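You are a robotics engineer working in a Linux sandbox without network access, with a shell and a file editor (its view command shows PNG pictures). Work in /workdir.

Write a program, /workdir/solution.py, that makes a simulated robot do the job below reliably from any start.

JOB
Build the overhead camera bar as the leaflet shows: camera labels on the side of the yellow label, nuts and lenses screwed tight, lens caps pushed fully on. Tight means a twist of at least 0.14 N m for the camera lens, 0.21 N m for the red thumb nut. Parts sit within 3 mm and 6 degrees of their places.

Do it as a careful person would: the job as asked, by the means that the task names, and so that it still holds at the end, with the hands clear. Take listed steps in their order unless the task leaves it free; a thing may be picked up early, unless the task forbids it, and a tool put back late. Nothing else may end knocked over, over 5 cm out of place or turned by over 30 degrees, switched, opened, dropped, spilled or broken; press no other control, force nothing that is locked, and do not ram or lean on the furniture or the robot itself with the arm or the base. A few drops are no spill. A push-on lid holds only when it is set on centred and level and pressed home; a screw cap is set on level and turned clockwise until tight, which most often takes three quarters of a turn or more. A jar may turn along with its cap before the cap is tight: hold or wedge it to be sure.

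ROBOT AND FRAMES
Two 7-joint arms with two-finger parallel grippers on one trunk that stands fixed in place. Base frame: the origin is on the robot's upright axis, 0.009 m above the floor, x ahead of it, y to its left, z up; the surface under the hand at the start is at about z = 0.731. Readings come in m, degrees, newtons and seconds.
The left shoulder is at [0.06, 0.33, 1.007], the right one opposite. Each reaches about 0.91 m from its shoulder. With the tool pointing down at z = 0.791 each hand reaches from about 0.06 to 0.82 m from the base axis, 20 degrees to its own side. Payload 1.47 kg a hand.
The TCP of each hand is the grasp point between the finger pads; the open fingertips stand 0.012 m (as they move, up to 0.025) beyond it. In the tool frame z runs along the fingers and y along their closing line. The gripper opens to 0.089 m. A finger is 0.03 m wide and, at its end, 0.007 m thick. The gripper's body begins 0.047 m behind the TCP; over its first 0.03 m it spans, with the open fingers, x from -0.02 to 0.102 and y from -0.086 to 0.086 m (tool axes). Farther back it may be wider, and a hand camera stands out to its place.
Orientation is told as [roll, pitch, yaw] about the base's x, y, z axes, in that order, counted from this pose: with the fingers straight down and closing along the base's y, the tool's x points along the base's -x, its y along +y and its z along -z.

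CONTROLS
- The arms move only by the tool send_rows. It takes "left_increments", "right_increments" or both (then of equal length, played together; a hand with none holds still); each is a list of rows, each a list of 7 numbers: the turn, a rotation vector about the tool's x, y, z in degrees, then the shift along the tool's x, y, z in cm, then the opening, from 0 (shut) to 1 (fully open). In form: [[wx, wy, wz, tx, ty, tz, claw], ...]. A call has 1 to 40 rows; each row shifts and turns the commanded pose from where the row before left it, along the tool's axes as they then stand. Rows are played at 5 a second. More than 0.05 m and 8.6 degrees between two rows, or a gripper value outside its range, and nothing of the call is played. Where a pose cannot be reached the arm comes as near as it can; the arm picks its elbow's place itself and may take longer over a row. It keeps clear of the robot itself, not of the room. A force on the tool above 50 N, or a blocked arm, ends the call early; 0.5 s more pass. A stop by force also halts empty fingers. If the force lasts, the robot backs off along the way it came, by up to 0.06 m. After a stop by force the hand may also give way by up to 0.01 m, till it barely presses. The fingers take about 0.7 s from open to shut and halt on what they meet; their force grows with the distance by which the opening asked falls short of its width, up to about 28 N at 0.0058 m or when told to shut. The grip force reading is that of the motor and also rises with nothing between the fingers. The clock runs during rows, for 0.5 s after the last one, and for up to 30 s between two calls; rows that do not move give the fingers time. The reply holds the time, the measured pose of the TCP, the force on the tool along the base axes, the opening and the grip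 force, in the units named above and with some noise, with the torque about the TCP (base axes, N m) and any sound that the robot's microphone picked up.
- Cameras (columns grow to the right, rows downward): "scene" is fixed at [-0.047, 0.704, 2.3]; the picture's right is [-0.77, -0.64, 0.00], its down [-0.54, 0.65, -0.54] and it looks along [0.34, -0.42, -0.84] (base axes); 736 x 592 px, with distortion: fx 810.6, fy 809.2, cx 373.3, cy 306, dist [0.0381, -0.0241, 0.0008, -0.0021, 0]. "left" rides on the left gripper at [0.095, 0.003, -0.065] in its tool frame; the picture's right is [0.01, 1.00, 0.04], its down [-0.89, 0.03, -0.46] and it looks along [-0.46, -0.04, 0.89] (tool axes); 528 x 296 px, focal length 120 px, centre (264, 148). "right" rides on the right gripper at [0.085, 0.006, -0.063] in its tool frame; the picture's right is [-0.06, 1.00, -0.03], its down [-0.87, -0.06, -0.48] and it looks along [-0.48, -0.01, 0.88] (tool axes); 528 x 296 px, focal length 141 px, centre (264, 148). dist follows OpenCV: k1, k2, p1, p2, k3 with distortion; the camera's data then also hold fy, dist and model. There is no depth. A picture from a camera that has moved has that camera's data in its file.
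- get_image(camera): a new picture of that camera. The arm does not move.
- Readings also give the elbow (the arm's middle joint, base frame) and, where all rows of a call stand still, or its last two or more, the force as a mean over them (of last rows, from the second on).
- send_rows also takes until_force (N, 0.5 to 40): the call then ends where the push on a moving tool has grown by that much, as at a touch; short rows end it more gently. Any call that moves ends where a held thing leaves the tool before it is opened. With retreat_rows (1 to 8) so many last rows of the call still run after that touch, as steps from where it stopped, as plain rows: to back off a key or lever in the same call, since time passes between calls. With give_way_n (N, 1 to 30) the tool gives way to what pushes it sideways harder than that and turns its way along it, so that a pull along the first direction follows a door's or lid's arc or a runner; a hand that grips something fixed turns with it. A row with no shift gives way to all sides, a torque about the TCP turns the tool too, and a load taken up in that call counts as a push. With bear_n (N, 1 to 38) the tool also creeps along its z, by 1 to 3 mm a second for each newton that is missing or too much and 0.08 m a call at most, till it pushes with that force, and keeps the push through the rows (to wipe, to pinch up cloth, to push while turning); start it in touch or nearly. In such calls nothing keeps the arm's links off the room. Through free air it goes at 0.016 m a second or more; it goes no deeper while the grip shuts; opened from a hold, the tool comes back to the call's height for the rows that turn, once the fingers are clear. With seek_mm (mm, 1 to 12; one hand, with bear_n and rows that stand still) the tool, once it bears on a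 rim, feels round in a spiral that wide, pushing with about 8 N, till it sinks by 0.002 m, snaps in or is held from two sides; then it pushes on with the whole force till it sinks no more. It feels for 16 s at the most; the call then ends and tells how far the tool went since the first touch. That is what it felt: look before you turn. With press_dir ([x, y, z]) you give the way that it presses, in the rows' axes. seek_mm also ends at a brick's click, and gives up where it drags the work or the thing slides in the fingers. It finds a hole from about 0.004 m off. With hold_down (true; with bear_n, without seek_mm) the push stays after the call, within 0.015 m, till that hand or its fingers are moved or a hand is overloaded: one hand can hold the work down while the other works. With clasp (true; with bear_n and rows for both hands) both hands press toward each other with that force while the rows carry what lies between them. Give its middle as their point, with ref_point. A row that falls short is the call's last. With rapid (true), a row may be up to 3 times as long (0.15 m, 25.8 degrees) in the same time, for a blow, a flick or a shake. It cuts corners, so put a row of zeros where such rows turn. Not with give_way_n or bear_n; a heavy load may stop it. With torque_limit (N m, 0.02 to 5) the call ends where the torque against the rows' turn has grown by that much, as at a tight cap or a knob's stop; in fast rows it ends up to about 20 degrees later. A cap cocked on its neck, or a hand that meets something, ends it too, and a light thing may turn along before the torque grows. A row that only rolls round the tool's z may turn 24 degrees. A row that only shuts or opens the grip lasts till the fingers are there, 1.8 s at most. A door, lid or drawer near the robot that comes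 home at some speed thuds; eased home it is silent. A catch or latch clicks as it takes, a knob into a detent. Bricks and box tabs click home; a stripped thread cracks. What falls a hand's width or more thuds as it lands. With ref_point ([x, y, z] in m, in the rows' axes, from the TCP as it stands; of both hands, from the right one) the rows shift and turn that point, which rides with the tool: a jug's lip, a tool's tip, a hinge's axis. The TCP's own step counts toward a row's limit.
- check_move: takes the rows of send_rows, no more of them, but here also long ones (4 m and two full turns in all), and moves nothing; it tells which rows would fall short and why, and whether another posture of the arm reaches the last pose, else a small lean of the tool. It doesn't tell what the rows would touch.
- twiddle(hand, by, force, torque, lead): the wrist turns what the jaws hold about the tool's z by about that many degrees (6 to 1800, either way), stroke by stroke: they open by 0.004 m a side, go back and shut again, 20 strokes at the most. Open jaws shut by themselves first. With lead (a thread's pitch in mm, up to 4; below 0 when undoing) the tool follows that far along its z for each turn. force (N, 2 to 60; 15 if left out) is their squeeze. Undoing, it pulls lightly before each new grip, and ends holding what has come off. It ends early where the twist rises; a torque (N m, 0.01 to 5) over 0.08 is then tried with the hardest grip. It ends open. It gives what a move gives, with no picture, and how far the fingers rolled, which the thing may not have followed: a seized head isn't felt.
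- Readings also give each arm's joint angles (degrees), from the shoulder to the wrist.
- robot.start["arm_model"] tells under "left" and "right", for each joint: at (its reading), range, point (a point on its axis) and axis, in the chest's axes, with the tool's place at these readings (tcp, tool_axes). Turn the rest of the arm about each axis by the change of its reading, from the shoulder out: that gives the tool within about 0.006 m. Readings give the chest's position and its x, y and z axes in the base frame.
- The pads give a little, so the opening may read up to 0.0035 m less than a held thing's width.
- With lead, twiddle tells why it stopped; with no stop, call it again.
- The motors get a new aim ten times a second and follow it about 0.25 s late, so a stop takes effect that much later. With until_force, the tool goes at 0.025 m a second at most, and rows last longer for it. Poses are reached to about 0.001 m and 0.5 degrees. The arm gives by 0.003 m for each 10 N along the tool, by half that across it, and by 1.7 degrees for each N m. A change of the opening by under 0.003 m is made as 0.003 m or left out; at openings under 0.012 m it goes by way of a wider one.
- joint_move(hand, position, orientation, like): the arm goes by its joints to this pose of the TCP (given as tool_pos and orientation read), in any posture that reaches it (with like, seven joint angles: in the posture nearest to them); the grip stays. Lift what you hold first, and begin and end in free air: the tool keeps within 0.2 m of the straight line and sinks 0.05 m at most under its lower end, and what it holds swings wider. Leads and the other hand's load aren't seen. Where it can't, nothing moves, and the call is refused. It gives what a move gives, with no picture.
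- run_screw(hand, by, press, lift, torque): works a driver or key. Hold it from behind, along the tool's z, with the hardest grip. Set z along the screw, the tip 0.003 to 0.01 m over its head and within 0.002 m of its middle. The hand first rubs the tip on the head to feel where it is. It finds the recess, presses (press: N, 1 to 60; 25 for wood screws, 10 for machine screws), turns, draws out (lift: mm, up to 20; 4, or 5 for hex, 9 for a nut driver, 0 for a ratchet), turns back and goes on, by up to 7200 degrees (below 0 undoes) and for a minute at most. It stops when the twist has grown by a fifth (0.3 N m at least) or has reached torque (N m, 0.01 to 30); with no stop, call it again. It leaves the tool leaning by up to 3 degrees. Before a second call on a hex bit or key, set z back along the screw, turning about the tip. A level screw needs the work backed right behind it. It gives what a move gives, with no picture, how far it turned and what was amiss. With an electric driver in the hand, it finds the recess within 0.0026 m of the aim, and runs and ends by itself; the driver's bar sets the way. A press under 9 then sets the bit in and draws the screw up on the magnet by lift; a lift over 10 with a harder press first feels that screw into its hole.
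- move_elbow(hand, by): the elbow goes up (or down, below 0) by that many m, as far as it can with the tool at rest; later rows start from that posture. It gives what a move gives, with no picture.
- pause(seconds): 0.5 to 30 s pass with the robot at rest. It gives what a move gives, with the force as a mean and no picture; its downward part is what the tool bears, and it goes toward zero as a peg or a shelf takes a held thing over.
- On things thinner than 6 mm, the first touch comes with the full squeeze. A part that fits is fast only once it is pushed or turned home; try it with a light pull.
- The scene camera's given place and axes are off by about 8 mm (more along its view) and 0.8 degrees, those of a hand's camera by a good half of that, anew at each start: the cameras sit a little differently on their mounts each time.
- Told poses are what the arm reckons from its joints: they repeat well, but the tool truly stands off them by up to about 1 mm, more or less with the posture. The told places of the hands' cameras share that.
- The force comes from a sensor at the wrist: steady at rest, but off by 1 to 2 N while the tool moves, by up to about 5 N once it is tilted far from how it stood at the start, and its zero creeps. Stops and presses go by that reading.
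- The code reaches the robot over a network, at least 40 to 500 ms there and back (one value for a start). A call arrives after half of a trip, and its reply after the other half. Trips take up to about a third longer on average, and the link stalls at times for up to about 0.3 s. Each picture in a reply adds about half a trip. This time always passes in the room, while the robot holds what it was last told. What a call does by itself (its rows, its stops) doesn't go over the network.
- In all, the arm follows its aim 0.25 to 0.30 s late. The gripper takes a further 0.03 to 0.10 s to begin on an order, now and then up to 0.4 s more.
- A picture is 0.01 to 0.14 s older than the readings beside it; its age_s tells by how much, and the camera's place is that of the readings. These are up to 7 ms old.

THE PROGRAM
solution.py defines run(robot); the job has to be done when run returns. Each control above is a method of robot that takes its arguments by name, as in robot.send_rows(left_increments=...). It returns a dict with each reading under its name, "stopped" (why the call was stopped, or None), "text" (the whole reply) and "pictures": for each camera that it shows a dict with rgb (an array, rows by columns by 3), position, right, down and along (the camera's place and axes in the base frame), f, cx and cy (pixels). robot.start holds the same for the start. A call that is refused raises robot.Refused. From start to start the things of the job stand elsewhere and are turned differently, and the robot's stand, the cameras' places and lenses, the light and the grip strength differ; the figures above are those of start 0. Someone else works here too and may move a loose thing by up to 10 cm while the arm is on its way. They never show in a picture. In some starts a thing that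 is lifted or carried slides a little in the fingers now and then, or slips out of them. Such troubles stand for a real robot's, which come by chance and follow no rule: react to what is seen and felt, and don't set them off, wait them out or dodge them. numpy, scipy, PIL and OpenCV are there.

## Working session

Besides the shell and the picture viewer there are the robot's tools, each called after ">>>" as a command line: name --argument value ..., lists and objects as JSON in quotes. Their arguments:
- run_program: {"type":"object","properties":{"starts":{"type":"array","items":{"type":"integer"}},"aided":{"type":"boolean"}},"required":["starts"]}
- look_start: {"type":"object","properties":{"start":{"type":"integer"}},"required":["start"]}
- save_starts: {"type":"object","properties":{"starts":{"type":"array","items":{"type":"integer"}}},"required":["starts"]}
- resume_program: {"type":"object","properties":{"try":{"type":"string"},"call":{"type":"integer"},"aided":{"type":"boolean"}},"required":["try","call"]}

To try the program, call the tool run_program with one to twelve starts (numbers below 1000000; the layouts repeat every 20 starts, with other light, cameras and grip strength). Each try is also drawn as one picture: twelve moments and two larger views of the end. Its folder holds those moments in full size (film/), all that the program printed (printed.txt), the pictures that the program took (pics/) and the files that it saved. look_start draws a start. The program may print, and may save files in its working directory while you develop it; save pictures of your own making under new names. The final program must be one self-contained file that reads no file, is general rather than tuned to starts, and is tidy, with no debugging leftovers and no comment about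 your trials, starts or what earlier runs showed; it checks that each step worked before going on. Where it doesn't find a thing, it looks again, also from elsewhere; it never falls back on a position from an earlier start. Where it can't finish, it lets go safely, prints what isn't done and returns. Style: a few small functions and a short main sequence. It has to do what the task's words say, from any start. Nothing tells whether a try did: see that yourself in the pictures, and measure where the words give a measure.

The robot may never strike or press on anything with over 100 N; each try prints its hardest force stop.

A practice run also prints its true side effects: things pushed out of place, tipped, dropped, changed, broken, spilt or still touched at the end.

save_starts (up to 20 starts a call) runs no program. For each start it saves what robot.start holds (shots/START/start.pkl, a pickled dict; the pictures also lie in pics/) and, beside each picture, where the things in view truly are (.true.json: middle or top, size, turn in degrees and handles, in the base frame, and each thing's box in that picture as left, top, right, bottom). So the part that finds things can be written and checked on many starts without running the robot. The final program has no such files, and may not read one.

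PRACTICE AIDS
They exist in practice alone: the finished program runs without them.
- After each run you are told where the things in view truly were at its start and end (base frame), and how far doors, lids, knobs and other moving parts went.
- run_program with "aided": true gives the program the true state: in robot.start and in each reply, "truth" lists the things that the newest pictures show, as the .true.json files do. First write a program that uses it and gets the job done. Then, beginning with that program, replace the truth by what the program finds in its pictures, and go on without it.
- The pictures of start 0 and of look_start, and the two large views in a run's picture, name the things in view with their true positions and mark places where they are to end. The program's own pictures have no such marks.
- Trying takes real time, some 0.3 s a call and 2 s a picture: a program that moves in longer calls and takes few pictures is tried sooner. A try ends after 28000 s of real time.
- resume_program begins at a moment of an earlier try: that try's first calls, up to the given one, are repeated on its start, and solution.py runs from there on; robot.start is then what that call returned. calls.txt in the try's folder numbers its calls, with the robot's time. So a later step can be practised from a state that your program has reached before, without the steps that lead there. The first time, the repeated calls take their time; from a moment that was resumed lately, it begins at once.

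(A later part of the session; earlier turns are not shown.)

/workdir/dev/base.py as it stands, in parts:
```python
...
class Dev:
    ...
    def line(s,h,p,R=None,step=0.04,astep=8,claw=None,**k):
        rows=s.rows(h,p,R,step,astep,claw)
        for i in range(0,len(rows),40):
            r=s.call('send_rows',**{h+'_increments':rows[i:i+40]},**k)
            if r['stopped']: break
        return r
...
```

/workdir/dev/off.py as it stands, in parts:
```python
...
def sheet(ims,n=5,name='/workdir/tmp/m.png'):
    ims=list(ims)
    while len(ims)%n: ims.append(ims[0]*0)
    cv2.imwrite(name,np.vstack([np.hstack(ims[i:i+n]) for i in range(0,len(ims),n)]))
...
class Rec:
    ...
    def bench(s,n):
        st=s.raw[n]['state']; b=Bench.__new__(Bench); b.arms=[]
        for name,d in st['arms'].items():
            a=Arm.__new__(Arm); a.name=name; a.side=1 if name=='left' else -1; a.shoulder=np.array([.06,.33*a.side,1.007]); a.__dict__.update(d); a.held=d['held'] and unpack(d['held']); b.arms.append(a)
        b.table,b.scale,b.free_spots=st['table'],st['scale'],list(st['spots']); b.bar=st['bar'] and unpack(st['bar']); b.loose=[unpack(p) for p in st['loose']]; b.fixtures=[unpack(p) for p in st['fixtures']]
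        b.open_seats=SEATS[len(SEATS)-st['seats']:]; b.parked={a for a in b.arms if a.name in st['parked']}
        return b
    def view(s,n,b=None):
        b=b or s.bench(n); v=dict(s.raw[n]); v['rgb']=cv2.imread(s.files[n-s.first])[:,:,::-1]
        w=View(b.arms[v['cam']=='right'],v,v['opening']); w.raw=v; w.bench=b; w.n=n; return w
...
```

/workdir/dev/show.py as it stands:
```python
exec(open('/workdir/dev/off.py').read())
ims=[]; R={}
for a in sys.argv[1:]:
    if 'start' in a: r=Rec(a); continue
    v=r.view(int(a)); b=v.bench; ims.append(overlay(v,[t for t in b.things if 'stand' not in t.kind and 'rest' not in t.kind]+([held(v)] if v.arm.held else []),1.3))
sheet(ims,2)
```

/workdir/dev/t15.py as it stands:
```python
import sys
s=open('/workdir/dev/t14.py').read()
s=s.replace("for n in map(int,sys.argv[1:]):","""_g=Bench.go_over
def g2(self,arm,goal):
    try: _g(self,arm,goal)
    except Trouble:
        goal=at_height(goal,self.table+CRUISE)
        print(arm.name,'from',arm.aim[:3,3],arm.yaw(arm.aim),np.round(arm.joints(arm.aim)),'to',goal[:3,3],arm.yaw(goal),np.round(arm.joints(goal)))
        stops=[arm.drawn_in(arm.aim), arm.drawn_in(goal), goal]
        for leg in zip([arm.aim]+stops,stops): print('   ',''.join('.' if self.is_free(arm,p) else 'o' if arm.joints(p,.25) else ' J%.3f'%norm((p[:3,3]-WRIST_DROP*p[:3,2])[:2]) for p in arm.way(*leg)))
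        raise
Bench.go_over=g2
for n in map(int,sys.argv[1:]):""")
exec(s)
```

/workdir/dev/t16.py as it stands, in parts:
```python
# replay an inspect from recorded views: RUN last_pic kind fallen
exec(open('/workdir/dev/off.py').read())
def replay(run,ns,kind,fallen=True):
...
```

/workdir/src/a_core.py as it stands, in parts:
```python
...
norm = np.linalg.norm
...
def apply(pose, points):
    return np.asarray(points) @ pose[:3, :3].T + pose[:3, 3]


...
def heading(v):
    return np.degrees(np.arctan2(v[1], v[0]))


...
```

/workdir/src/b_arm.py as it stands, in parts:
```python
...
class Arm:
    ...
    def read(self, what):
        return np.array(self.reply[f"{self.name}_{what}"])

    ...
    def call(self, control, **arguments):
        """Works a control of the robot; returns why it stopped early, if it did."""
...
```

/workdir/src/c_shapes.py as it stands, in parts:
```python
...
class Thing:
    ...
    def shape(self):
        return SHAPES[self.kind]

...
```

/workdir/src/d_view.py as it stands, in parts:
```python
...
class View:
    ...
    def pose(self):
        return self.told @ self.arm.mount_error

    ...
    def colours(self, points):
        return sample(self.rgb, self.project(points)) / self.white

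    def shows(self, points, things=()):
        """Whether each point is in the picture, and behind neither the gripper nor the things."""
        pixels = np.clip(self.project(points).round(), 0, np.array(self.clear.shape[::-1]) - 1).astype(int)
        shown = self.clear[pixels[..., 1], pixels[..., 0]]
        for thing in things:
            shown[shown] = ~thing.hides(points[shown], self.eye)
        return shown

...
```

>>> run_program --starts '[101,103,105,106,107,109]' --aided true

```text
start 101: the program ran to its end; ended at 1101 s after 609 calls; force stops 0; side effects: none; picture: runs/025_start101/film.png
truly, at the start (base frame, m): camera bar middle [0.463, 0.062, 0.779], turned 90.0 degrees; clamp plate middle [0.729, 0.068, 0.758], turned 94.0 degrees; blue camera middle [0.44, 0.324, 0.766], turned 168.0 degrees; ring light middle [0.648, 0.073, 0.751], turned 110.0 degrees; orange lens cap middle [0.758, -0.18, 0.75], turned 61.0 degrees; blue camera middle [0.507, 0.277, 0.766], turned -117.0 degrees; ring light middle [0.775, 0.131, 0.751], turned 94.0 degrees; orange lens cap middle [0.549, -0.268, 0.75], turned -147.0 degrees; blue camera middle [0.606, 0.134, 0.766], turned 108.0 degrees; ring light middle [0.602, -0.458, 0.751], turned -33.0 degrees; orange lens cap middle [0.654, -0.03, 0.75], turned -118.0 degrees; bar spacer middle [0.654, 0.296, 0.759], turned -53.0 degrees; bar spacer middle [0.583, 0.187, 0.759], turned -65.0 degrees; camera lens middle [0.588, 0.342, 0.76], turned 108.0 degrees; camera lens middle [0.67, 0.407, 0.76], turned -50.0 degrees; camera lens middle [0.547, 0.4, 0.76], turned -14.0 degrees
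truly, at the end (base frame, m): camera bar middle [0.463, 0.063, 0.779], turned 90.0 degrees; clamp plate middle [0.729, 0.068, 0.758], turned 94.0 degrees; blue camera middle [0.464, 0.183, 0.779], turned 90.0 degrees; ring light middle [0.648, 0.073, 0.751], turned 110.0 degrees; orange lens cap middle [0.758, -0.18, 0.75], turned 61.0 degrees; blue camera middle [0.464, 0.063, 0.779], turned 90.0 degrees; ring light middle [0.775, 0.131, 0.751], turned 94.0 degrees; orange lens cap middle [0.549, -0.268, 0.75], turned -147.0 degrees; blue camera middle [0.463, -0.057, 0.779], turned 90.0 degrees; ring light middle [0.602, -0.458, 0.751], turned -33.0 degrees; orange lens cap middle [0.654, -0.03, 0.75], turned -118.0 degrees; bar spacer middle [0.565, 0.069, 0.753], turned -129.0 degrees; bar spacer middle [0.463, 0.003, 0.778], turned -97.0 degrees; camera lens middle [0.588, 0.342, 0.76], turned 108.0 degrees; camera lens middle [0.67, 0.407, 0.76], turned -50.0 degrees; camera lens middle [0.547, 0.4, 0.76], turned -14.0 degrees
the spacer was not where it should be; trying again
the spacer has moved; trying again
the spacer has moved; trying again
the spacer was not where it should be; trying again
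the spacer has moved; trying again
the spacer has moved; trying again
the spacer has moved; trying again
stopped: the fingers met something
not done: spacer, plate, nut, nut, lens, lens, lens, ring light, ring light, ring light, cap, cap, cap
end clock 1100.9 real 1015 cpu 197

start 103: the program ran to its end; ended at 2623 s after 879 calls; force stops 0; side effects: the hand isn't clear of rig cover1; picture: runs/025_start103/film.png
truly, at the start (base frame, m): camera bar middle [0.44, -0.018, 0.769], turned 49.0 degrees; clamp plate middle [0.644, 0.008, 0.75], turned -99.0 degrees; blue camera middle [0.495, 0.314, 0.756], turned 58.0 degrees; ring light middle [0.716, -0.402, 0.741], turned 136.0 degrees; orange lens cap middle [0.41, -0.278, 0.741], turned -5.0 degrees; blue camera middle [0.729, 0.408, 0.756], turned -36.0 degrees; ring light middle [0.53, -0.273, 0.741], turned 73.0 degrees; orange lens cap middle [0.637, -0.479, 0.741], turned 171.0 degrees; blue camera middle [0.587, 0.299, 0.756], turned -141.0 degrees; ring light middle [0.433, -0.168, 0.741], turned 158.0 degrees; orange lens cap middle [0.512, -0.187, 0.741], turned -75.0 degrees; bar spacer middle [0.771, 0.283, 0.749], turned -38.0 degrees; bar spacer middle [0.582, 0.18, 0.749], turned 64.0 degrees; camera lens middle [0.378, 0.331, 0.75], turned -69.0 degrees; camera lens middle [0.479, 0.426, 0.75], turned -54.0 degrees; camera lens middle [0.583, 0.224, 0.75], turned -147.0 degrees
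truly, at the end (base frame, m): camera bar middle [0.44, -0.017, 0.769], turned 49.0 degrees; clamp plate middle [0.44, -0.017, 0.785], turned -131.0 degrees; blue camera middle [0.361, -0.107, 0.769], turned 49.0 degrees; ring light middle [0.518, 0.073, 0.794], turned -176.0 degrees; orange lens cap middle [0.44, -0.017, 0.822], turned 6.0 degrees; blue camera middle [0.519, 0.073, 0.769], turned 49.0 degrees; ring light middle [0.441, -0.017, 0.794], turned 124.0 degrees; orange lens cap middle [0.518, 0.073, 0.822], turned -126.0 degrees; blue camera middle [0.44, -0.017, 0.769], turned 49.0 degrees; ring light middle [0.361, -0.106, 0.794], turned 94.0 degrees; orange lens cap middle [0.361, -0.107, 0.822], turned -92.0 degrees; camera lens middle [0.44, -0.017, 0.806], turned 21.0 degrees; camera lens middle [0.519, 0.073, 0.806], turned 17.0 degrees; camera lens middle [0.361, -0.107, 0.806], turned 14.0 degrees; red thumb nut middle [0.401, -0.062, 0.796], turned -166.0 degrees; red thumb nut middle [0.479, 0.028, 0.796], turned 89.0 degrees
the camera has moved; trying again
the arm fell short; trying again
the arm fell short; trying again
end clock 2622.5 real 2948 cpu 134

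start 105: the program ran to its end; ended at 1772 s after 982 calls; force stops 0; side effects: none; picture: runs/025_start105/film.png
truly, at the start (base frame, m): camera bar middle [0.487, 0.059, 0.769], turned 127.0 degrees; clamp plate middle [0.669, 0.054, 0.75], turned 83.0 degrees; blue camera middle [0.89, 0.223, 0.756], turned -154.0 degrees; ring light middle [0.76, -0.163, 0.742], turned -1.0 degrees; orange lens cap middle [0.668, -0.503, 0.741], turned -171.0 degrees; blue camera middle [0.704, 0.294, 0.756], turned 60.0 degrees; ring light middle [0.712, -0.353, 0.742], turned -65.0 degrees; orange lens cap middle [0.648, -0.175, 0.741], turned -165.0 degrees; blue camera middle [0.445, 0.272, 0.756], turned -27.0 degrees; ring light middle [0.587, -0.423, 0.742], turned -68.0 degrees; orange lens cap middle [0.508, -0.163, 0.741], turned 68.0 degrees; bar spacer middle [0.619, 0.326, 0.749], turned 170.0 degrees; bar spacer middle [0.61, 0.376, 0.749], turned 119.0 degrees; camera lens middle [0.64, 0.481, 0.75], turned -17.0 degrees; camera lens middle [0.754, 0.042, 0.75], turned 150.0 degrees; camera lens middle [0.722, 0.392, 0.75], turned -67.0 degrees
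truly, at the end (base frame, m): camera bar middle [0.487, 0.059, 0.769], turned 127.0 degrees; clamp plate middle [0.669, 0.054, 0.75], turned 83.0 degrees; blue camera middle [0.89, 0.223, 0.756], turned -154.0 degrees; ring light middle [0.76, -0.163, 0.742], turned -1.0 degrees; orange lens cap middle [0.668, -0.503, 0.741], turned -171.0 degrees; blue camera middle [0.487, 0.059, 0.769], turned 127.0 degrees; ring light middle [0.712, -0.353, 0.742], turned -65.0 degrees; orange lens cap middle [0.648, -0.175, 0.741], turned -165.0 degrees; blue camera middle [0.557, -0.035, 0.769], turned 127.0 degrees; ring light middle [0.587, -0.423, 0.742], turned -68.0 degrees; orange lens cap middle [0.508, -0.163, 0.741], turned 68.0 degrees; bar spacer middle [0.619, 0.326, 0.749], turned 170.0 degrees; bar spacer middle [0.61, 0.376, 0.749], turned 119.0 degrees; camera lens middle [0.64, 0.481, 0.75], turned -17.0 degrees; camera lens middle [0.754, 0.042, 0.75], turned 150.0 degrees; camera lens middle [0.722, 0.392, 0.75], turned -67.0 degrees
no camera can be brought to its place; trying again
no camera can be brought to its place; trying again
no camera can be brought to its place; trying again
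no camera can be brought to its place; trying again
no camera can be brought to its place; trying again
no camera can be brought to its place; trying again
no camera can be brought to its place; trying again
stopped: no camera can be brought to its place
not done: camera, spacer, spacer, plate, nut, nut, lens, lens, lens, ring light, ring light, ring light, cap, cap, cap
end clock 1772.1 real 1546 cpu 337

start 106: the program ran to its end; ended at 3241 s after 1103 calls; force stops 0; side effects: none; picture: runs/025_start106/film.png
truly, at the start (base frame, m): camera bar middle [0.5, -0.163, 0.769], turned 10.0 degrees; clamp plate middle [0.716, -0.098, 0.749], turned -87.0 degrees; blue camera middle [0.617, 0.177, 0.756], turned 24.0 degrees; ring light middle [0.532, -0.003, 0.742], turned -1.0 degrees; orange lens cap middle [0.908, -0.317, 0.741], turned 8.0 degrees; blue camera middle [0.765, 0.225, 0.756], turned -112.0 degrees; ring light middle [0.776, -0.419, 0.742], turned -166.0 degrees; orange lens cap middle [0.667, -0.284, 0.741], turned -30.0 degrees; blue camera middle [0.764, 0.303, 0.756], turned 107.0 degrees; ring light middle [0.572, -0.516, 0.742], turned -35.0 degrees; orange lens cap middle [0.514, -0.282, 0.741], turned 139.0 degrees; bar spacer middle [0.515, 0.161, 0.749], turned -2.0 degrees; bar spacer middle [0.659, -0.009, 0.749], turned 38.0 degrees; camera lens middle [0.468, 0.285, 0.75], turned 121.0 degrees; camera lens middle [0.672, 0.088, 0.75], turned -53.0 degrees; camera lens middle [0.707, 0.294, 0.75], turned -97.0 degrees
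truly, at the end (base frame, m): camera bar middle [0.498, -0.162, 0.769], turned 10.0 degrees; clamp plate middle [0.498, -0.161, 0.784], turned -170.0 degrees; blue camera middle [0.383, -0.181, 0.769], turned 10.0 degrees; ring light middle [0.383, -0.181, 0.793], turned -20.0 degrees; orange lens cap middle [0.908, -0.317, 0.741], turned 8.0 degrees; blue camera middle [0.499, -0.162, 0.769], turned 10.0 degrees; ring light middle [0.614, -0.142, 0.793], turned 145.0 degrees; orange lens cap middle [0.499, -0.162, 0.821], turned -11.0 degrees; blue camera middle [0.614, -0.142, 0.769], turned 10.0 degrees; ring light middle [0.498, -0.162, 0.793], turned -5.0 degrees; orange lens cap middle [0.613, -0.142, 0.821], turned -114.0 degrees; camera lens middle [0.499, -0.162, 0.805], turned 16.0 degrees; camera lens middle [0.383, -0.181, 0.805], turned 18.0 degrees; camera lens middle [0.614, -0.142, 0.805], turned 16.0 degrees; red thumb nut middle [0.441, -0.172, 0.795], turned 170.0 degrees; red thumb nut middle [0.556, -0.152, 0.795], turned 79.0 degrees
the nut has moved; trying again
the arm fell short; trying again
the arm fell short; trying again
no cap can be brought to its place; trying again
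no cap can be brought to its place; trying again
end clock 3240.3 real 3219 cpu 194

start 107: the program ran to its end; ended at 3342 s after 1298 calls; force stops 0; side effects: none; picture: runs/025_start107/film.png
truly, at the start (base frame, m): camera bar middle [0.624, -0.288, 0.768], turned -102.0 degrees; clamp plate middle [0.704, -0.272, 0.749], turned 78.0 degrees; blue camera middle [0.745, -0.032, 0.755], turned 176.0 degrees; ring light middle [0.447, -0.422, 0.741], turned 75.0 degrees; orange lens cap middle [0.552, -0.482, 0.74], turned 17.0 degrees; blue camera middle [0.704, 0.146, 0.755], turned 87.0 degrees; ring light middle [0.478, -0.695, 0.741], turned 146.0 degrees; orange lens cap middle [0.586, -0.732, 0.74], turned -99.0 degrees; blue camera middle [0.757, 0.077, 0.755], turned -101.0 degrees; ring light middle [0.786, -0.306, 0.741], turned -163.0 degrees; orange lens cap middle [0.749, -0.426, 0.74], turned 73.0 degrees; bar spacer middle [0.822, -0.18, 0.748], turned -175.0 degrees; bar spacer middle [0.628, 0.185, 0.748], turned 166.0 degrees; camera lens middle [0.642, -0.008, 0.749], turned 78.0 degrees; camera lens middle [0.514, 0.117, 0.749], turned -177.0 degrees; camera lens middle [0.513, -0.078, 0.749], turned 158.0 degrees
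truly, at the end (base frame, m): camera bar middle [0.624, -0.289, 0.768], turned -102.0 degrees; clamp plate middle [0.624, -0.289, 0.783], turned 78.0 degrees; blue camera middle [0.648, -0.174, 0.768], turned -102.0 degrees; ring light middle [0.625, -0.289, 0.792], turned 175.0 degrees; orange lens cap middle [0.624, -0.289, 0.82], turned 110.0 degrees; blue camera middle [0.6, -0.404, 0.768], turned -102.0 degrees; ring light middle [0.601, -0.404, 0.792], turned -87.0 degrees; orange lens cap middle [0.601, -0.403, 0.82], turned -73.0 degrees; blue camera middle [0.624, -0.289, 0.768], turned -102.0 degrees; ring light middle [0.648, -0.174, 0.792], turned 154.0 degrees; orange lens cap middle [0.648, -0.174, 0.82], turned 61.0 degrees; camera lens middle [0.6, -0.404, 0.804], turned -140.0 degrees; camera lens middle [0.624, -0.289, 0.804], turned 27.0 degrees; camera lens middle [0.648, -0.174, 0.804], turned -110.0 degrees; red thumb nut middle [0.612, -0.346, 0.794], turned 147.0 degrees; red thumb nut middle [0.636, -0.231, 0.794], turned 23.0 degrees
the lens was not where it should be; trying again
stopped in row 9 (right hand): the held thing left the tool; the commanded pose is now the measured one; trying again
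the ring light has moved; trying again
the ring light has moved; trying again
the ring light has moved; trying again
the arm fell short; trying again
the arm fell short; trying again
end clock 3341.7 real 3235 cpu 298

start 109: the program ran to its end; ended at 2342 s after 888 calls; force stops 0; side effects: the hand isn't clear of rig cover2; picture: runs/025_start109/film.png
truly, at the start (base frame, m): camera bar middle [0.633, -0.123, 0.778], turned -86.0 degrees; clamp plate middle [0.786, -0.112, 0.758], turned 80.0 degrees; blue camera middle [0.495, -0.062, 0.765], turned 35.0 degrees; ring light middle [0.513, -0.293, 0.751], turned 17.0 degrees; orange lens cap middle [0.491, -0.152, 0.75], turned -70.0 degrees; blue camera middle [0.607, 0.161, 0.765], turned -41.0 degrees; ring light middle [0.569, -0.342, 0.751], turned -173.0 degrees; orange lens cap middle [0.493, -0.353, 0.75], turned -76.0 degrees; blue camera middle [0.808, 0.257, 0.765], turned 29.0 degrees; ring light middle [0.563, -0.633, 0.751], turned 3.0 degrees; orange lens cap middle [0.753, -0.47, 0.75], turned 27.0 degrees; bar spacer middle [0.536, 0.091, 0.758], turned -115.0 degrees; bar spacer middle [0.721, 0.031, 0.758], turned 133.0 degrees; camera lens middle [0.673, 0.359, 0.759], turned -68.0 degrees; camera lens middle [0.539, 0.176, 0.759], turned 135.0 degrees; camera lens middle [0.691, 0.145, 0.759], turned 41.0 degrees
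truly, at the end (base frame, m): camera bar middle [0.633, -0.123, 0.778], turned -86.0 degrees; clamp plate middle [0.632, -0.122, 0.794], turned 94.0 degrees; blue camera middle [0.625, -0.003, 0.779], turned -87.0 degrees; ring light middle [0.624, -0.003, 0.804], turned -176.0 degrees; orange lens cap middle [0.624, -0.003, 0.832], turned -63.0 degrees; blue camera middle [0.633, -0.122, 0.779], turned -86.0 degrees; ring light middle [0.633, -0.122, 0.804], turned -86.0 degrees; orange lens cap middle [0.633, -0.122, 0.832], turned -60.0 degrees; blue camera middle [0.641, -0.242, 0.779], turned -86.0 degrees; ring light middle [0.641, -0.242, 0.804], turned 124.0 degrees; orange lens cap middle [0.641, -0.242, 0.832], turned 173.0 degrees; camera lens middle [0.641, -0.242, 0.815], turned 29.0 degrees; camera lens middle [0.633, -0.122, 0.815], turned 41.0 degrees; camera lens middle [0.625, -0.003, 0.815], turned -125.0 degrees; red thumb nut middle [0.637, -0.183, 0.805], turned -89.0 degrees; red thumb nut middle [0.629, -0.063, 0.805], turned 149.0 degrees
the arm fell short; trying again
the arm fell short; trying again
end clock 2341.9 real 2648 cpu 123
```

```bash
cd /workdir
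f() { sed 's/the twist at the wrist rose to the torque asked for/TORQUE/; s/lag.*//; s/; the commanded pose is now the measured one//' | cut -c1-170; }
echo 101; sed -n '/DONE spacer -62/,$p' runs/025_start101/log.txt | grep -vE "^      (bar|plate|cam|cap|nut|lens|ring|leaf)|inspect bar" | f | head -42; echo 109; tail -22 runs/025_start109/log.txt | f; echo 106; sed -n '/DONE ring light 125/,$p' runs/025_start106/log.txt | grep -v hold | f | head -44
```

```text
101
 416.2 c232 p87 DONE spacer -62.5
 424.6 c238 p90 inspect spacer [653.4 295.9 758.3] up1 h-15 sc0.68 err [-0.6 -0.1 -0.7] yaw 0 tilt 0
 430.0 c241 p91  approach [ 0.2 -0.1 -0. ] sc0.46
 434.1 c243 p91  picked left lean 0 0 w 17.3/16.8 [-0.2  0.5 -0.5] J [11.6 37.4 -9.7 97.4  8.  45.9 -1.9]
 434.1 c244 p92   hold [ 1.5  0.4 19.9] sc0.30 err [-0.6 -0.6 -0.5] yaw 0 tilt 0
 439.1 c246 p92   ! send_rows stopped in row 10 (left hand): the held thing left the tool   [466.5 128.8 905.4] [0.2, 0.6, -0.3] 0.0
 439.1 c246 p92 TROUBLE in go_over stopped in row 10 (left hand): the held thing left the tool
 589.6 c352 p141 survey table 743.9 scale 0.9550 13 
      spacer [454.9 217.5 771.2] up-0 h89 sc0.31 
 589.6 c352 p141 TROUBLE in inspect the spacer was not where it should be
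 647.5 c368 p147 inspect spacer [455.7 218.5 771.2] up-0 h93 sc0.27 err [-109.3  149.5   18.2] yaw 0 tilt 90
 658.8 c372 p148 TROUBLE in approach the spacer has moved
 681.3 c385 p154 inspect spacer [454.4 217.7 771.2] up-0 h95 sc0.23 err [-110.6  148.7   18.2] yaw 0 tilt 90
 690.7 c388 p155 TROUBLE in approach the spacer has moved
 853.6 c498 p207 survey table 743.9 scale 0.9550 13 
      spacer [450.1 -92.3 777.3] up-0 h89 sc0.38 
 853.6 c498 p207 TROUBLE in inspect the spacer was not where it should be
 919.6 c518 p216 inspect spacer [465.2  24.5 770.5] up0 h-95 sc0.27 err [ 2.2 21.5 -7.5] yaw 0 tilt 0
 934.3 c524 p217 TROUBLE in approach the spacer has moved
 980.4 c549 p229 inspect spacer [476.3  26.4 771.6] up-0 h-89 sc0.29 err [13.3 23.4 -6.4] yaw 0 tilt 0
 995.4 c555 p230 TROUBLE in approach the spacer has moved
1041.7 c580 p242 inspect spacer [458.6 -22.3 772.3] up-0 h-87 sc0.31 err [ -4.4 -25.3  -5.7] yaw 0 tilt 0
1056.0 c586 p243 TROUBLE in approach the spacer has moved
1077.2 c599 p249 inspect spacer [458.7 -20.6 772.3] up-0 h86 sc0.28 err [ -4.3 -23.6  -5.7] yaw 0 tilt 0
1091.5 c605 p250  approach [-0.5  2.1  0.4] sc0.68
1094.0 c606 p250 TROUBLE in pick the fingers met something
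109
2196.9 c817 p241 inspect cap [ 632.  -122.4  830.6] up1 h-40 sc0.55 err [ 0.  -0.4 -1.4] yaw 0 tilt 0
2202.0 c820 p242  approach [ 0.  -0.1 -0. ] sc0.35
2210.0 c822 p242   ! send_rows None   [ 633.7 -122.1  861.1] [-16.2, -5.5, 35.7] 0.0
2210.0 c822 p242 DONE cap 0
2211.7 c823 p242 TROUBLE in go_over the arm fell short
2221.6 c830 p245 inspect bar [ 632.7 -122.9  790.1] up1 h-86 sc0.36 err [-0.3  0.1  0.3] yaw -0 tilt 0
2243.7 c837 p248 inspect cap [ 752.9 -470.8  749.6] up1 h-37 sc0.63 err [-0.1 -0.8 -0.4] yaw 0 tilt 0
2248.3 c840 p249  approach [-0.  -0.5 -0. ] sc0.45
2252.7 c842 p249  picked right lean 15 0 w 36.3/36.2 [ 0.   0.5 -0.2] J [-7.  51.5 -3.4 76.5 -9.4 40.5 42.8]
2281.0 c855 p252 inspect cap [401.2   6.6 749.6] up1 h113 sc0.57 err [ 0.2 -0.4 -0.4] yaw 0 tilt 0
2286.2 c858 p253  approach [-0.2 -0.  -0. ] sc0.58
2290.5 c860 p253  picked right lean 0 0 w 36.3/36.2 [-0.2  0.1 -0.3] J [ 40.9  20.6   3.6 126.5  -2.3  33.    1.4]
2290.5 c861 p254   hold [-0.4 -0.6 21.1] sc0.31 err [-0.4 -0.9 -1. ] yaw 0 tilt 0
2296.8 c864 p255   hold [-0.4 -0.6 21.3] sc0.29 err [-0.9  0.1 -0.9] yaw 0 tilt 0
2300.3 c867 p256   hold [-0.4 -0.6 21.4] sc0.37 err [-0.9 -0.6 -1. ] yaw 0 tilt 0
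2303.6 c869 p256   bar bar [ 632.7 -122.1  790.1] up1 h-86 sc0.35 err [-0.3  0.9  0.3] yaw -0 tilt 0 
2310.9 c871 p256   wiggled at 6.7 [-1.  -1.9 -0.5]
2315.5 c874 p256   in 0.7 [-0.1 -0.2 -0.2]
2326.8 c882 p259 inspect cap [ 640.5 -242.   830.6] up1 h50 sc0.56 err [-0.5  0.  -1.4] yaw 0 tilt 0
2332.1 c885 p260  approach [-0.3 -0.7 -0. ] sc0.36
2340.2 c887 p260   ! send_rows None   [ 643.1 -241.8  861.4] [-15.0, -2.0, 36.0] 0.0
2340.2 c887 p260 DONE cap 125
106
2444.0 c755 p227 DONE ring light 125
2457.1 c761 p230 inspect cap [ 513.1 -281.6  740. ] up1 h-4 sc0.52 err [-0.9  0.4 -1. ] yaw 0 tilt 0
2462.4 c764 p231  approach [-0.   0.1  0. ] sc0.37
2468.4 c766 p231  picked right lean 0 0 w 35.2/35.4 [ 0.2 -0.3  0.8] J [  4.4  18.4   1.6 131.7  -1.   30.    6.9]
2483.4 c775 p234   bar bar [ 496.9 -161.5  778.2] up1 h10 sc0.44 err [-1.1  0.5 -1.1] yaw -0 tilt 0 
2491.5 c777 p234   wiggled at 7.3 [ 0.6 -0.8  0.6]
2497.1 c780 p234   in 1.4 [ 0.2 -0.2  0.7]
2512.9 c788 p237 inspect cap [ 382.4 -179.8  819.1] up1 h9 sc0.57 err [-0.6  0.2 -1.9] yaw 0 tilt 0
2530.2 c794 p238  approach [-0.6 -1.6 -0. ] sc0.36
2539.3 c796 p238   ! send_rows None   [ 382.9 -182.2  849.6] [-9.3, 14.3, 36.2] 0.0
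2539.3 c796 p238 DONE cap -125
2541.3 c797 p238 TROUBLE in go_over the arm fell short
2563.7 c807 p241 inspect bar [ 497.5 -161.7  779.6] up1 h10 sc0.39 err [-0.5  0.3 -1.1] yaw -0 tilt 0
2584.8 c813 p244 inspect cap [ 665.8 -284.5  740. ] up1 h21 sc0.53 err [-1.2 -0.5 -1. ] yaw 0 tilt 0
2592.5 c816 p245  approach [0.3 0.1 0. ] sc0.34
2598.6 c818 p245  picked right lean 0 0 w 35.2/35.4 [0.4 0.  0.6] J [ 9.2 41.3 -5.9 93.2  5.4 45.8  1.1]
2614.0 c827 p248   bar bar [ 497.3 -161.8  779.6] up1 h10 sc0.42 err [-0.7  0.2 -1.1] yaw -0 tilt 0 
2620.0 c829 p248   in 1.0 [0.3 0.  0.8]
2635.7 c837 p251 inspect cap [ 497.8 -161.7  819.1] up1 h22 sc0.59 err [-0.2  0.3 -1.9] yaw 0 tilt 0
2654.1 c843 p252  approach [-0.3 -1.  -0. ] sc0.35
2663.2 c845 p252   ! send_rows None   [ 498.5 -163.2  849.7] [-11.2, 13.1, 35.7] 0.0
2663.2 c845 p252 DONE cap 0
2665.2 c846 p252 TROUBLE in go_over the arm fell short
2688.2 c856 p255 inspect bar [ 497.8 -161.7  779.6] up1 h10 sc0.40 err [-0.2  0.3 -1.1] yaw -0 tilt 0
2711.5 c862 p258 inspect cap [ 907.  -317.1  740. ] up1 h6 sc0.56 err [-1.  -0.1 -1. ] yaw 0 tilt 0
2864.3 c948 p298 survey table 734.4 scale 0.9304 0 
      bar [ 497.5 -161.7  779.6] up1 h10 sc0.40 
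      leaflet [950.2 -76.2 901.1] up0 h-179 sc0.00
2864.3 c948 p298 TROUBLE in place no cap can be brought to its place
2907.5 c957 p301 inspect bar [ 497.7 -161.8  779.6] up1 h10 sc0.39 err [-0.3  0.2 -1.1] yaw -0 tilt 0
3071.9 c1043 p341 survey table 734.4 scale 0.9304 1 
      bar [ 497.6 -161.7  779.6] up1 h10 sc0.44 
      cap [ 382.8 -186.9  823. ] up1 h29 sc0.21 
      leaflet [950.2 -76.2 901.1] up0 h-179 sc0.00
3071.9 c1043 p341 TROUBLE in place no cap can be brought to its place
3116.5 c1052 p344 inspect bar [ 497.7 -161.7  779.6] up1 h10 sc0.39 err [-0.3  0.3 -1.1] yaw -0 tilt 0
3139.0 c1059 p347 inspect cap [ 384.6 -183.8  823. ] up1 h5 sc0.28 err [ 0.6 -2.8  2. ] yaw 0 tilt 0
3144.6 c1062 p348  approach [0.1 0.3 0. ] sc0.29
3150.2 c1064 p348  picked right lean 0 0 w 35.6/35.4 [ 0.7 -0.2  1.1] J [ 17.  -10.    7.4 150.    1.8  40.   83.1]
3165.7 c1073 p351   bar bar [ 497.4 -162.1  779.6] up1 h10 sc0.29 err [-0.6 -0.1 -1.1] yaw -0 tilt 0 
3172.7 c1075 p351   wiggled at 11.5 [ 0.9 -0.2  3.8]
3180.4 c1078 p351   wiggled at 10.5 [ 1.7 -0.2  3.4]
3188.9 c1081 p351   wiggled at 7.9 [3.6 0.9 1. ]
3197.7 c1084 p351   wiggled at 4.6 [3.  0.7 3.1]
```

```bash
cd /workdir && grep -E "inspect camera|leaflet|TROUBLE" runs/025_start105/log.txt | head -9 | cut -c1-150; python3 dev/show.py 025_start106 256 257 258 025_start105 68 69 025_start101 93
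```

```text
      leaflet [905.5 -49.6 893.7] up0 h180 sc0.00
 216.3 c113 p50 inspect camera [444.8 271.8 755.5] up1 h-27 sc0.38 err [-0.2 -0.2 -0.5] yaw -0 tilt 0
 263.6 c138 p57 inspect camera [556.9 -34.8 768.6] up1 h127 sc0.40 err [-0.1  0.2 -0.4] yaw -0 tilt 0
 276.2 c145 p60 inspect camera [703.4 294.3 755.5] up1 h60 sc0.37 err [-0.6  0.3 -0.5] yaw -0 tilt 0
 323.2 c171 p67 inspect camera [486.2  58.8 768.6] up1 h126 sc0.39 err [-0.8 -0.2 -0.4] yaw -1 tilt 0
 334.0 c177 p70 inspect camera [890.1 222.9 755.5] up1 h-154 sc0.43 err [ 0.1 -0.1 -0.5] yaw -0 tilt 0
      leaflet [905.5 -49.6 893.7] up0 h180 sc0.00
 452.1 c264 p110 TROUBLE in place no camera can be brought to its place
 514.9 c279 p116 inspect camera [890.2 222.9 755.5] up1 h-154 sc0.45 err [ 0.2 -0.1 -0.5] yaw -0 tilt 0
```

View /workdir/tmp/m.png

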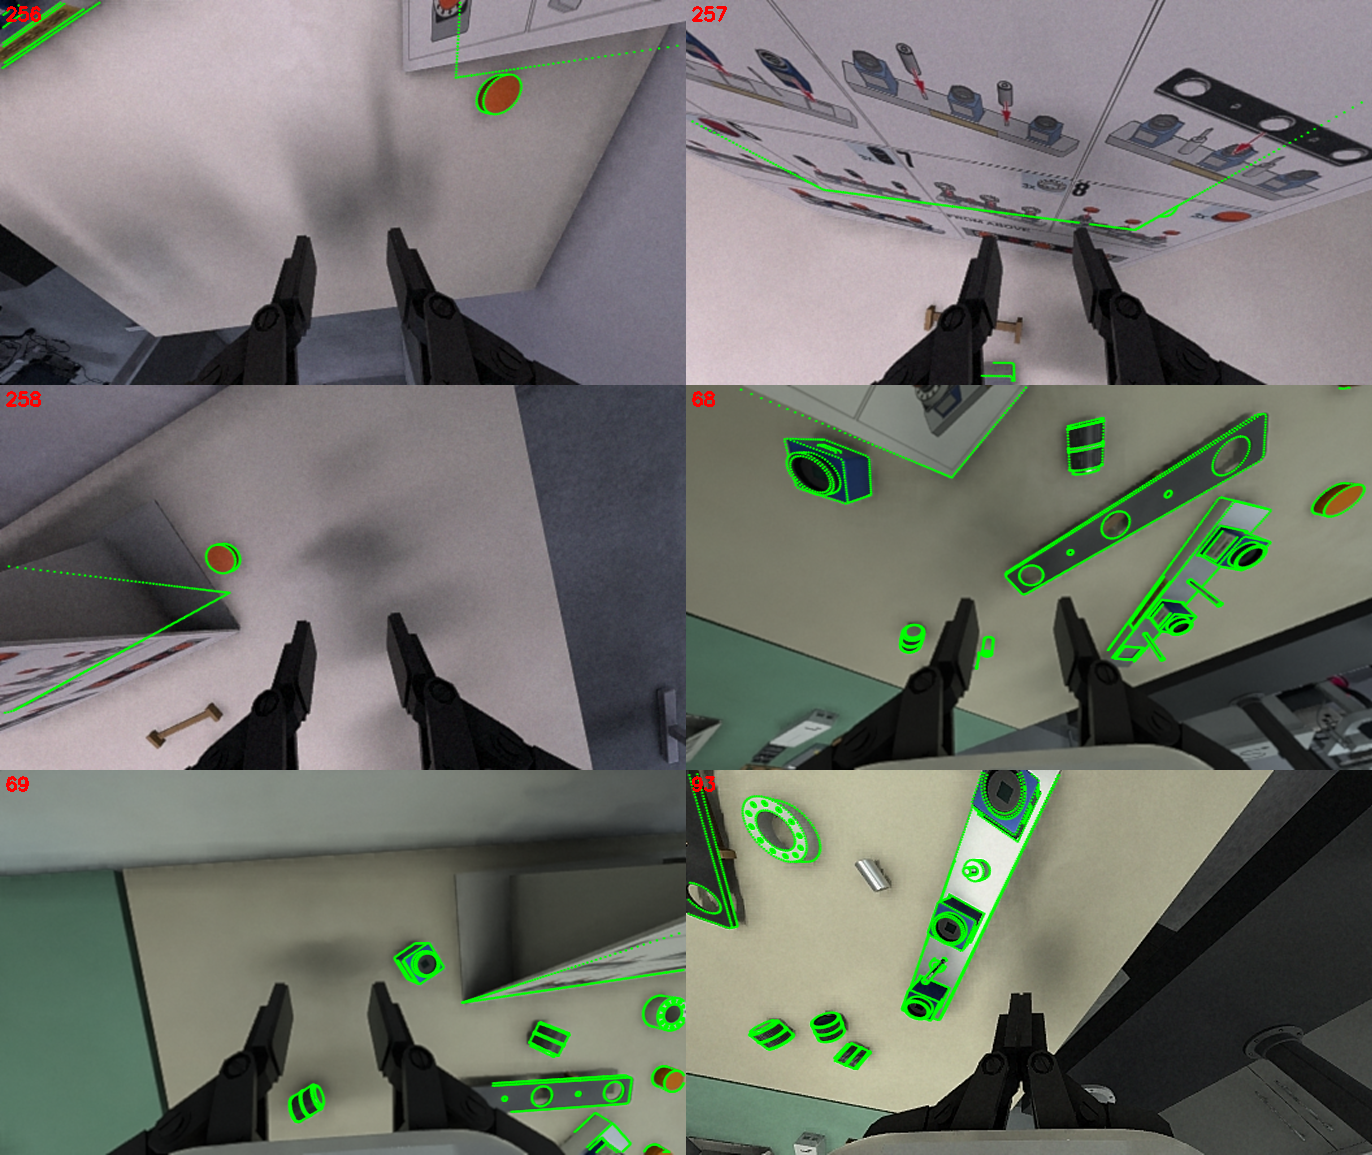

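View /workdir/runs/025_start106/film.png

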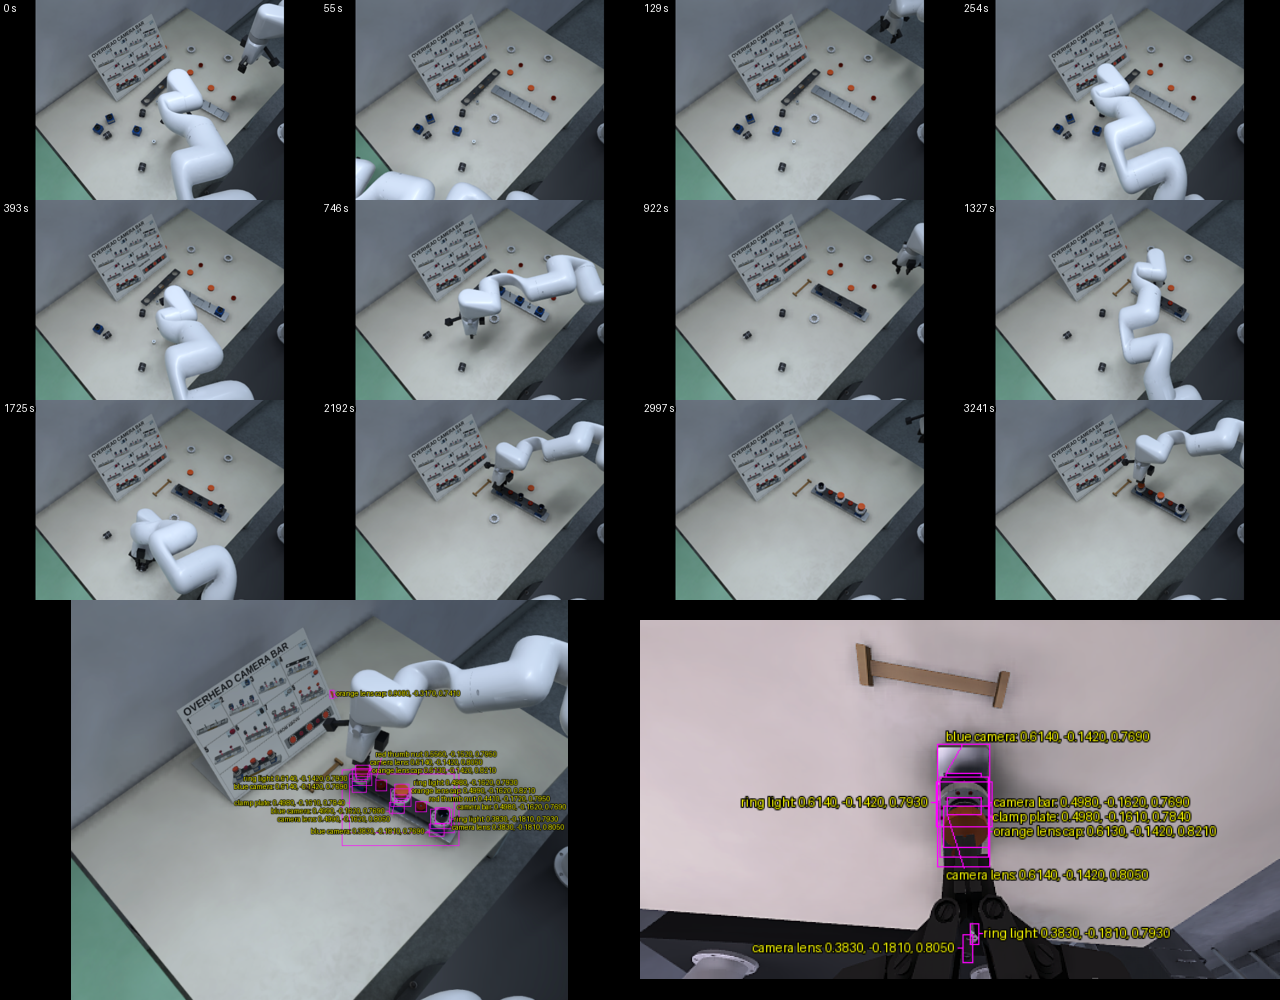

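```bash
cd /workdir && cat > tmp/a.py <<'E'
exec(open('/workdir/dev/off.py').read())
ims=[]
for run in ('025_start105','025_start101','024_start102','025_start109'):
    r=Rec(run); b=r.bench(46); L=b.fixtures[0]; print(run,b.scale,L.scale,L.pose[:3,3],heading(L.pose[:,1])-90)
    vs=[r.view(n,b) for n in range(r.first,45)]
    g=np.mgrid[0.42:-0.03:-0.001,0.25:-0.25:-0.001,0:1][...,0].transpose(1,2,0); P=apply(L.pose,g)
    acc=np.zeros(P.shape); tot=np.zeros(P.shape[:2])+1e-9
    for v in vs:
        w=v.shows(P)*np.maximum((v.eye-L.pose[:3,3])@L.pose[:3,2]-.03,0)**2/norm(P-v.eye,axis=-1)**8
        acc+=w[...,None]*v.colours(P); tot+=w
    im=np.uint8(np.clip(acc/tot[...,None]*230,0,255))[:,:,::-1].copy()
    for k in range(0,401,50): cv2.putText(im,str(k),(0,420-k),0,.35,(0,0,255)); cv2.line(im,(0,420-k),(30,420-k),(0,0,255))
    for k in range(-200,201,50): cv2.line(im,(250-k,435),(250-k,450),(0,0,255))
    ims.append(cv2.resize(im,None,fx=1.4,fy=1.4))
sheet(ims,2)
E
python3 tmp/a.py
```

```text
025_start105 0.9317354876144593 1 [ 0.8205 -0.0494  0.735 ] -0.11827962105120093
025_start101 0.9549620202808827 0.95 [ 0.8577 -0.0075  0.7439] 5.6658282034228336
024_start102 1.0317546731906482 1.05 [0.8188 0.0179 0.7345] -1.202334498870897
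025_start109 0.9529776256852415 1 [ 0.836  -0.106   0.7438] -6.036646137313596
```

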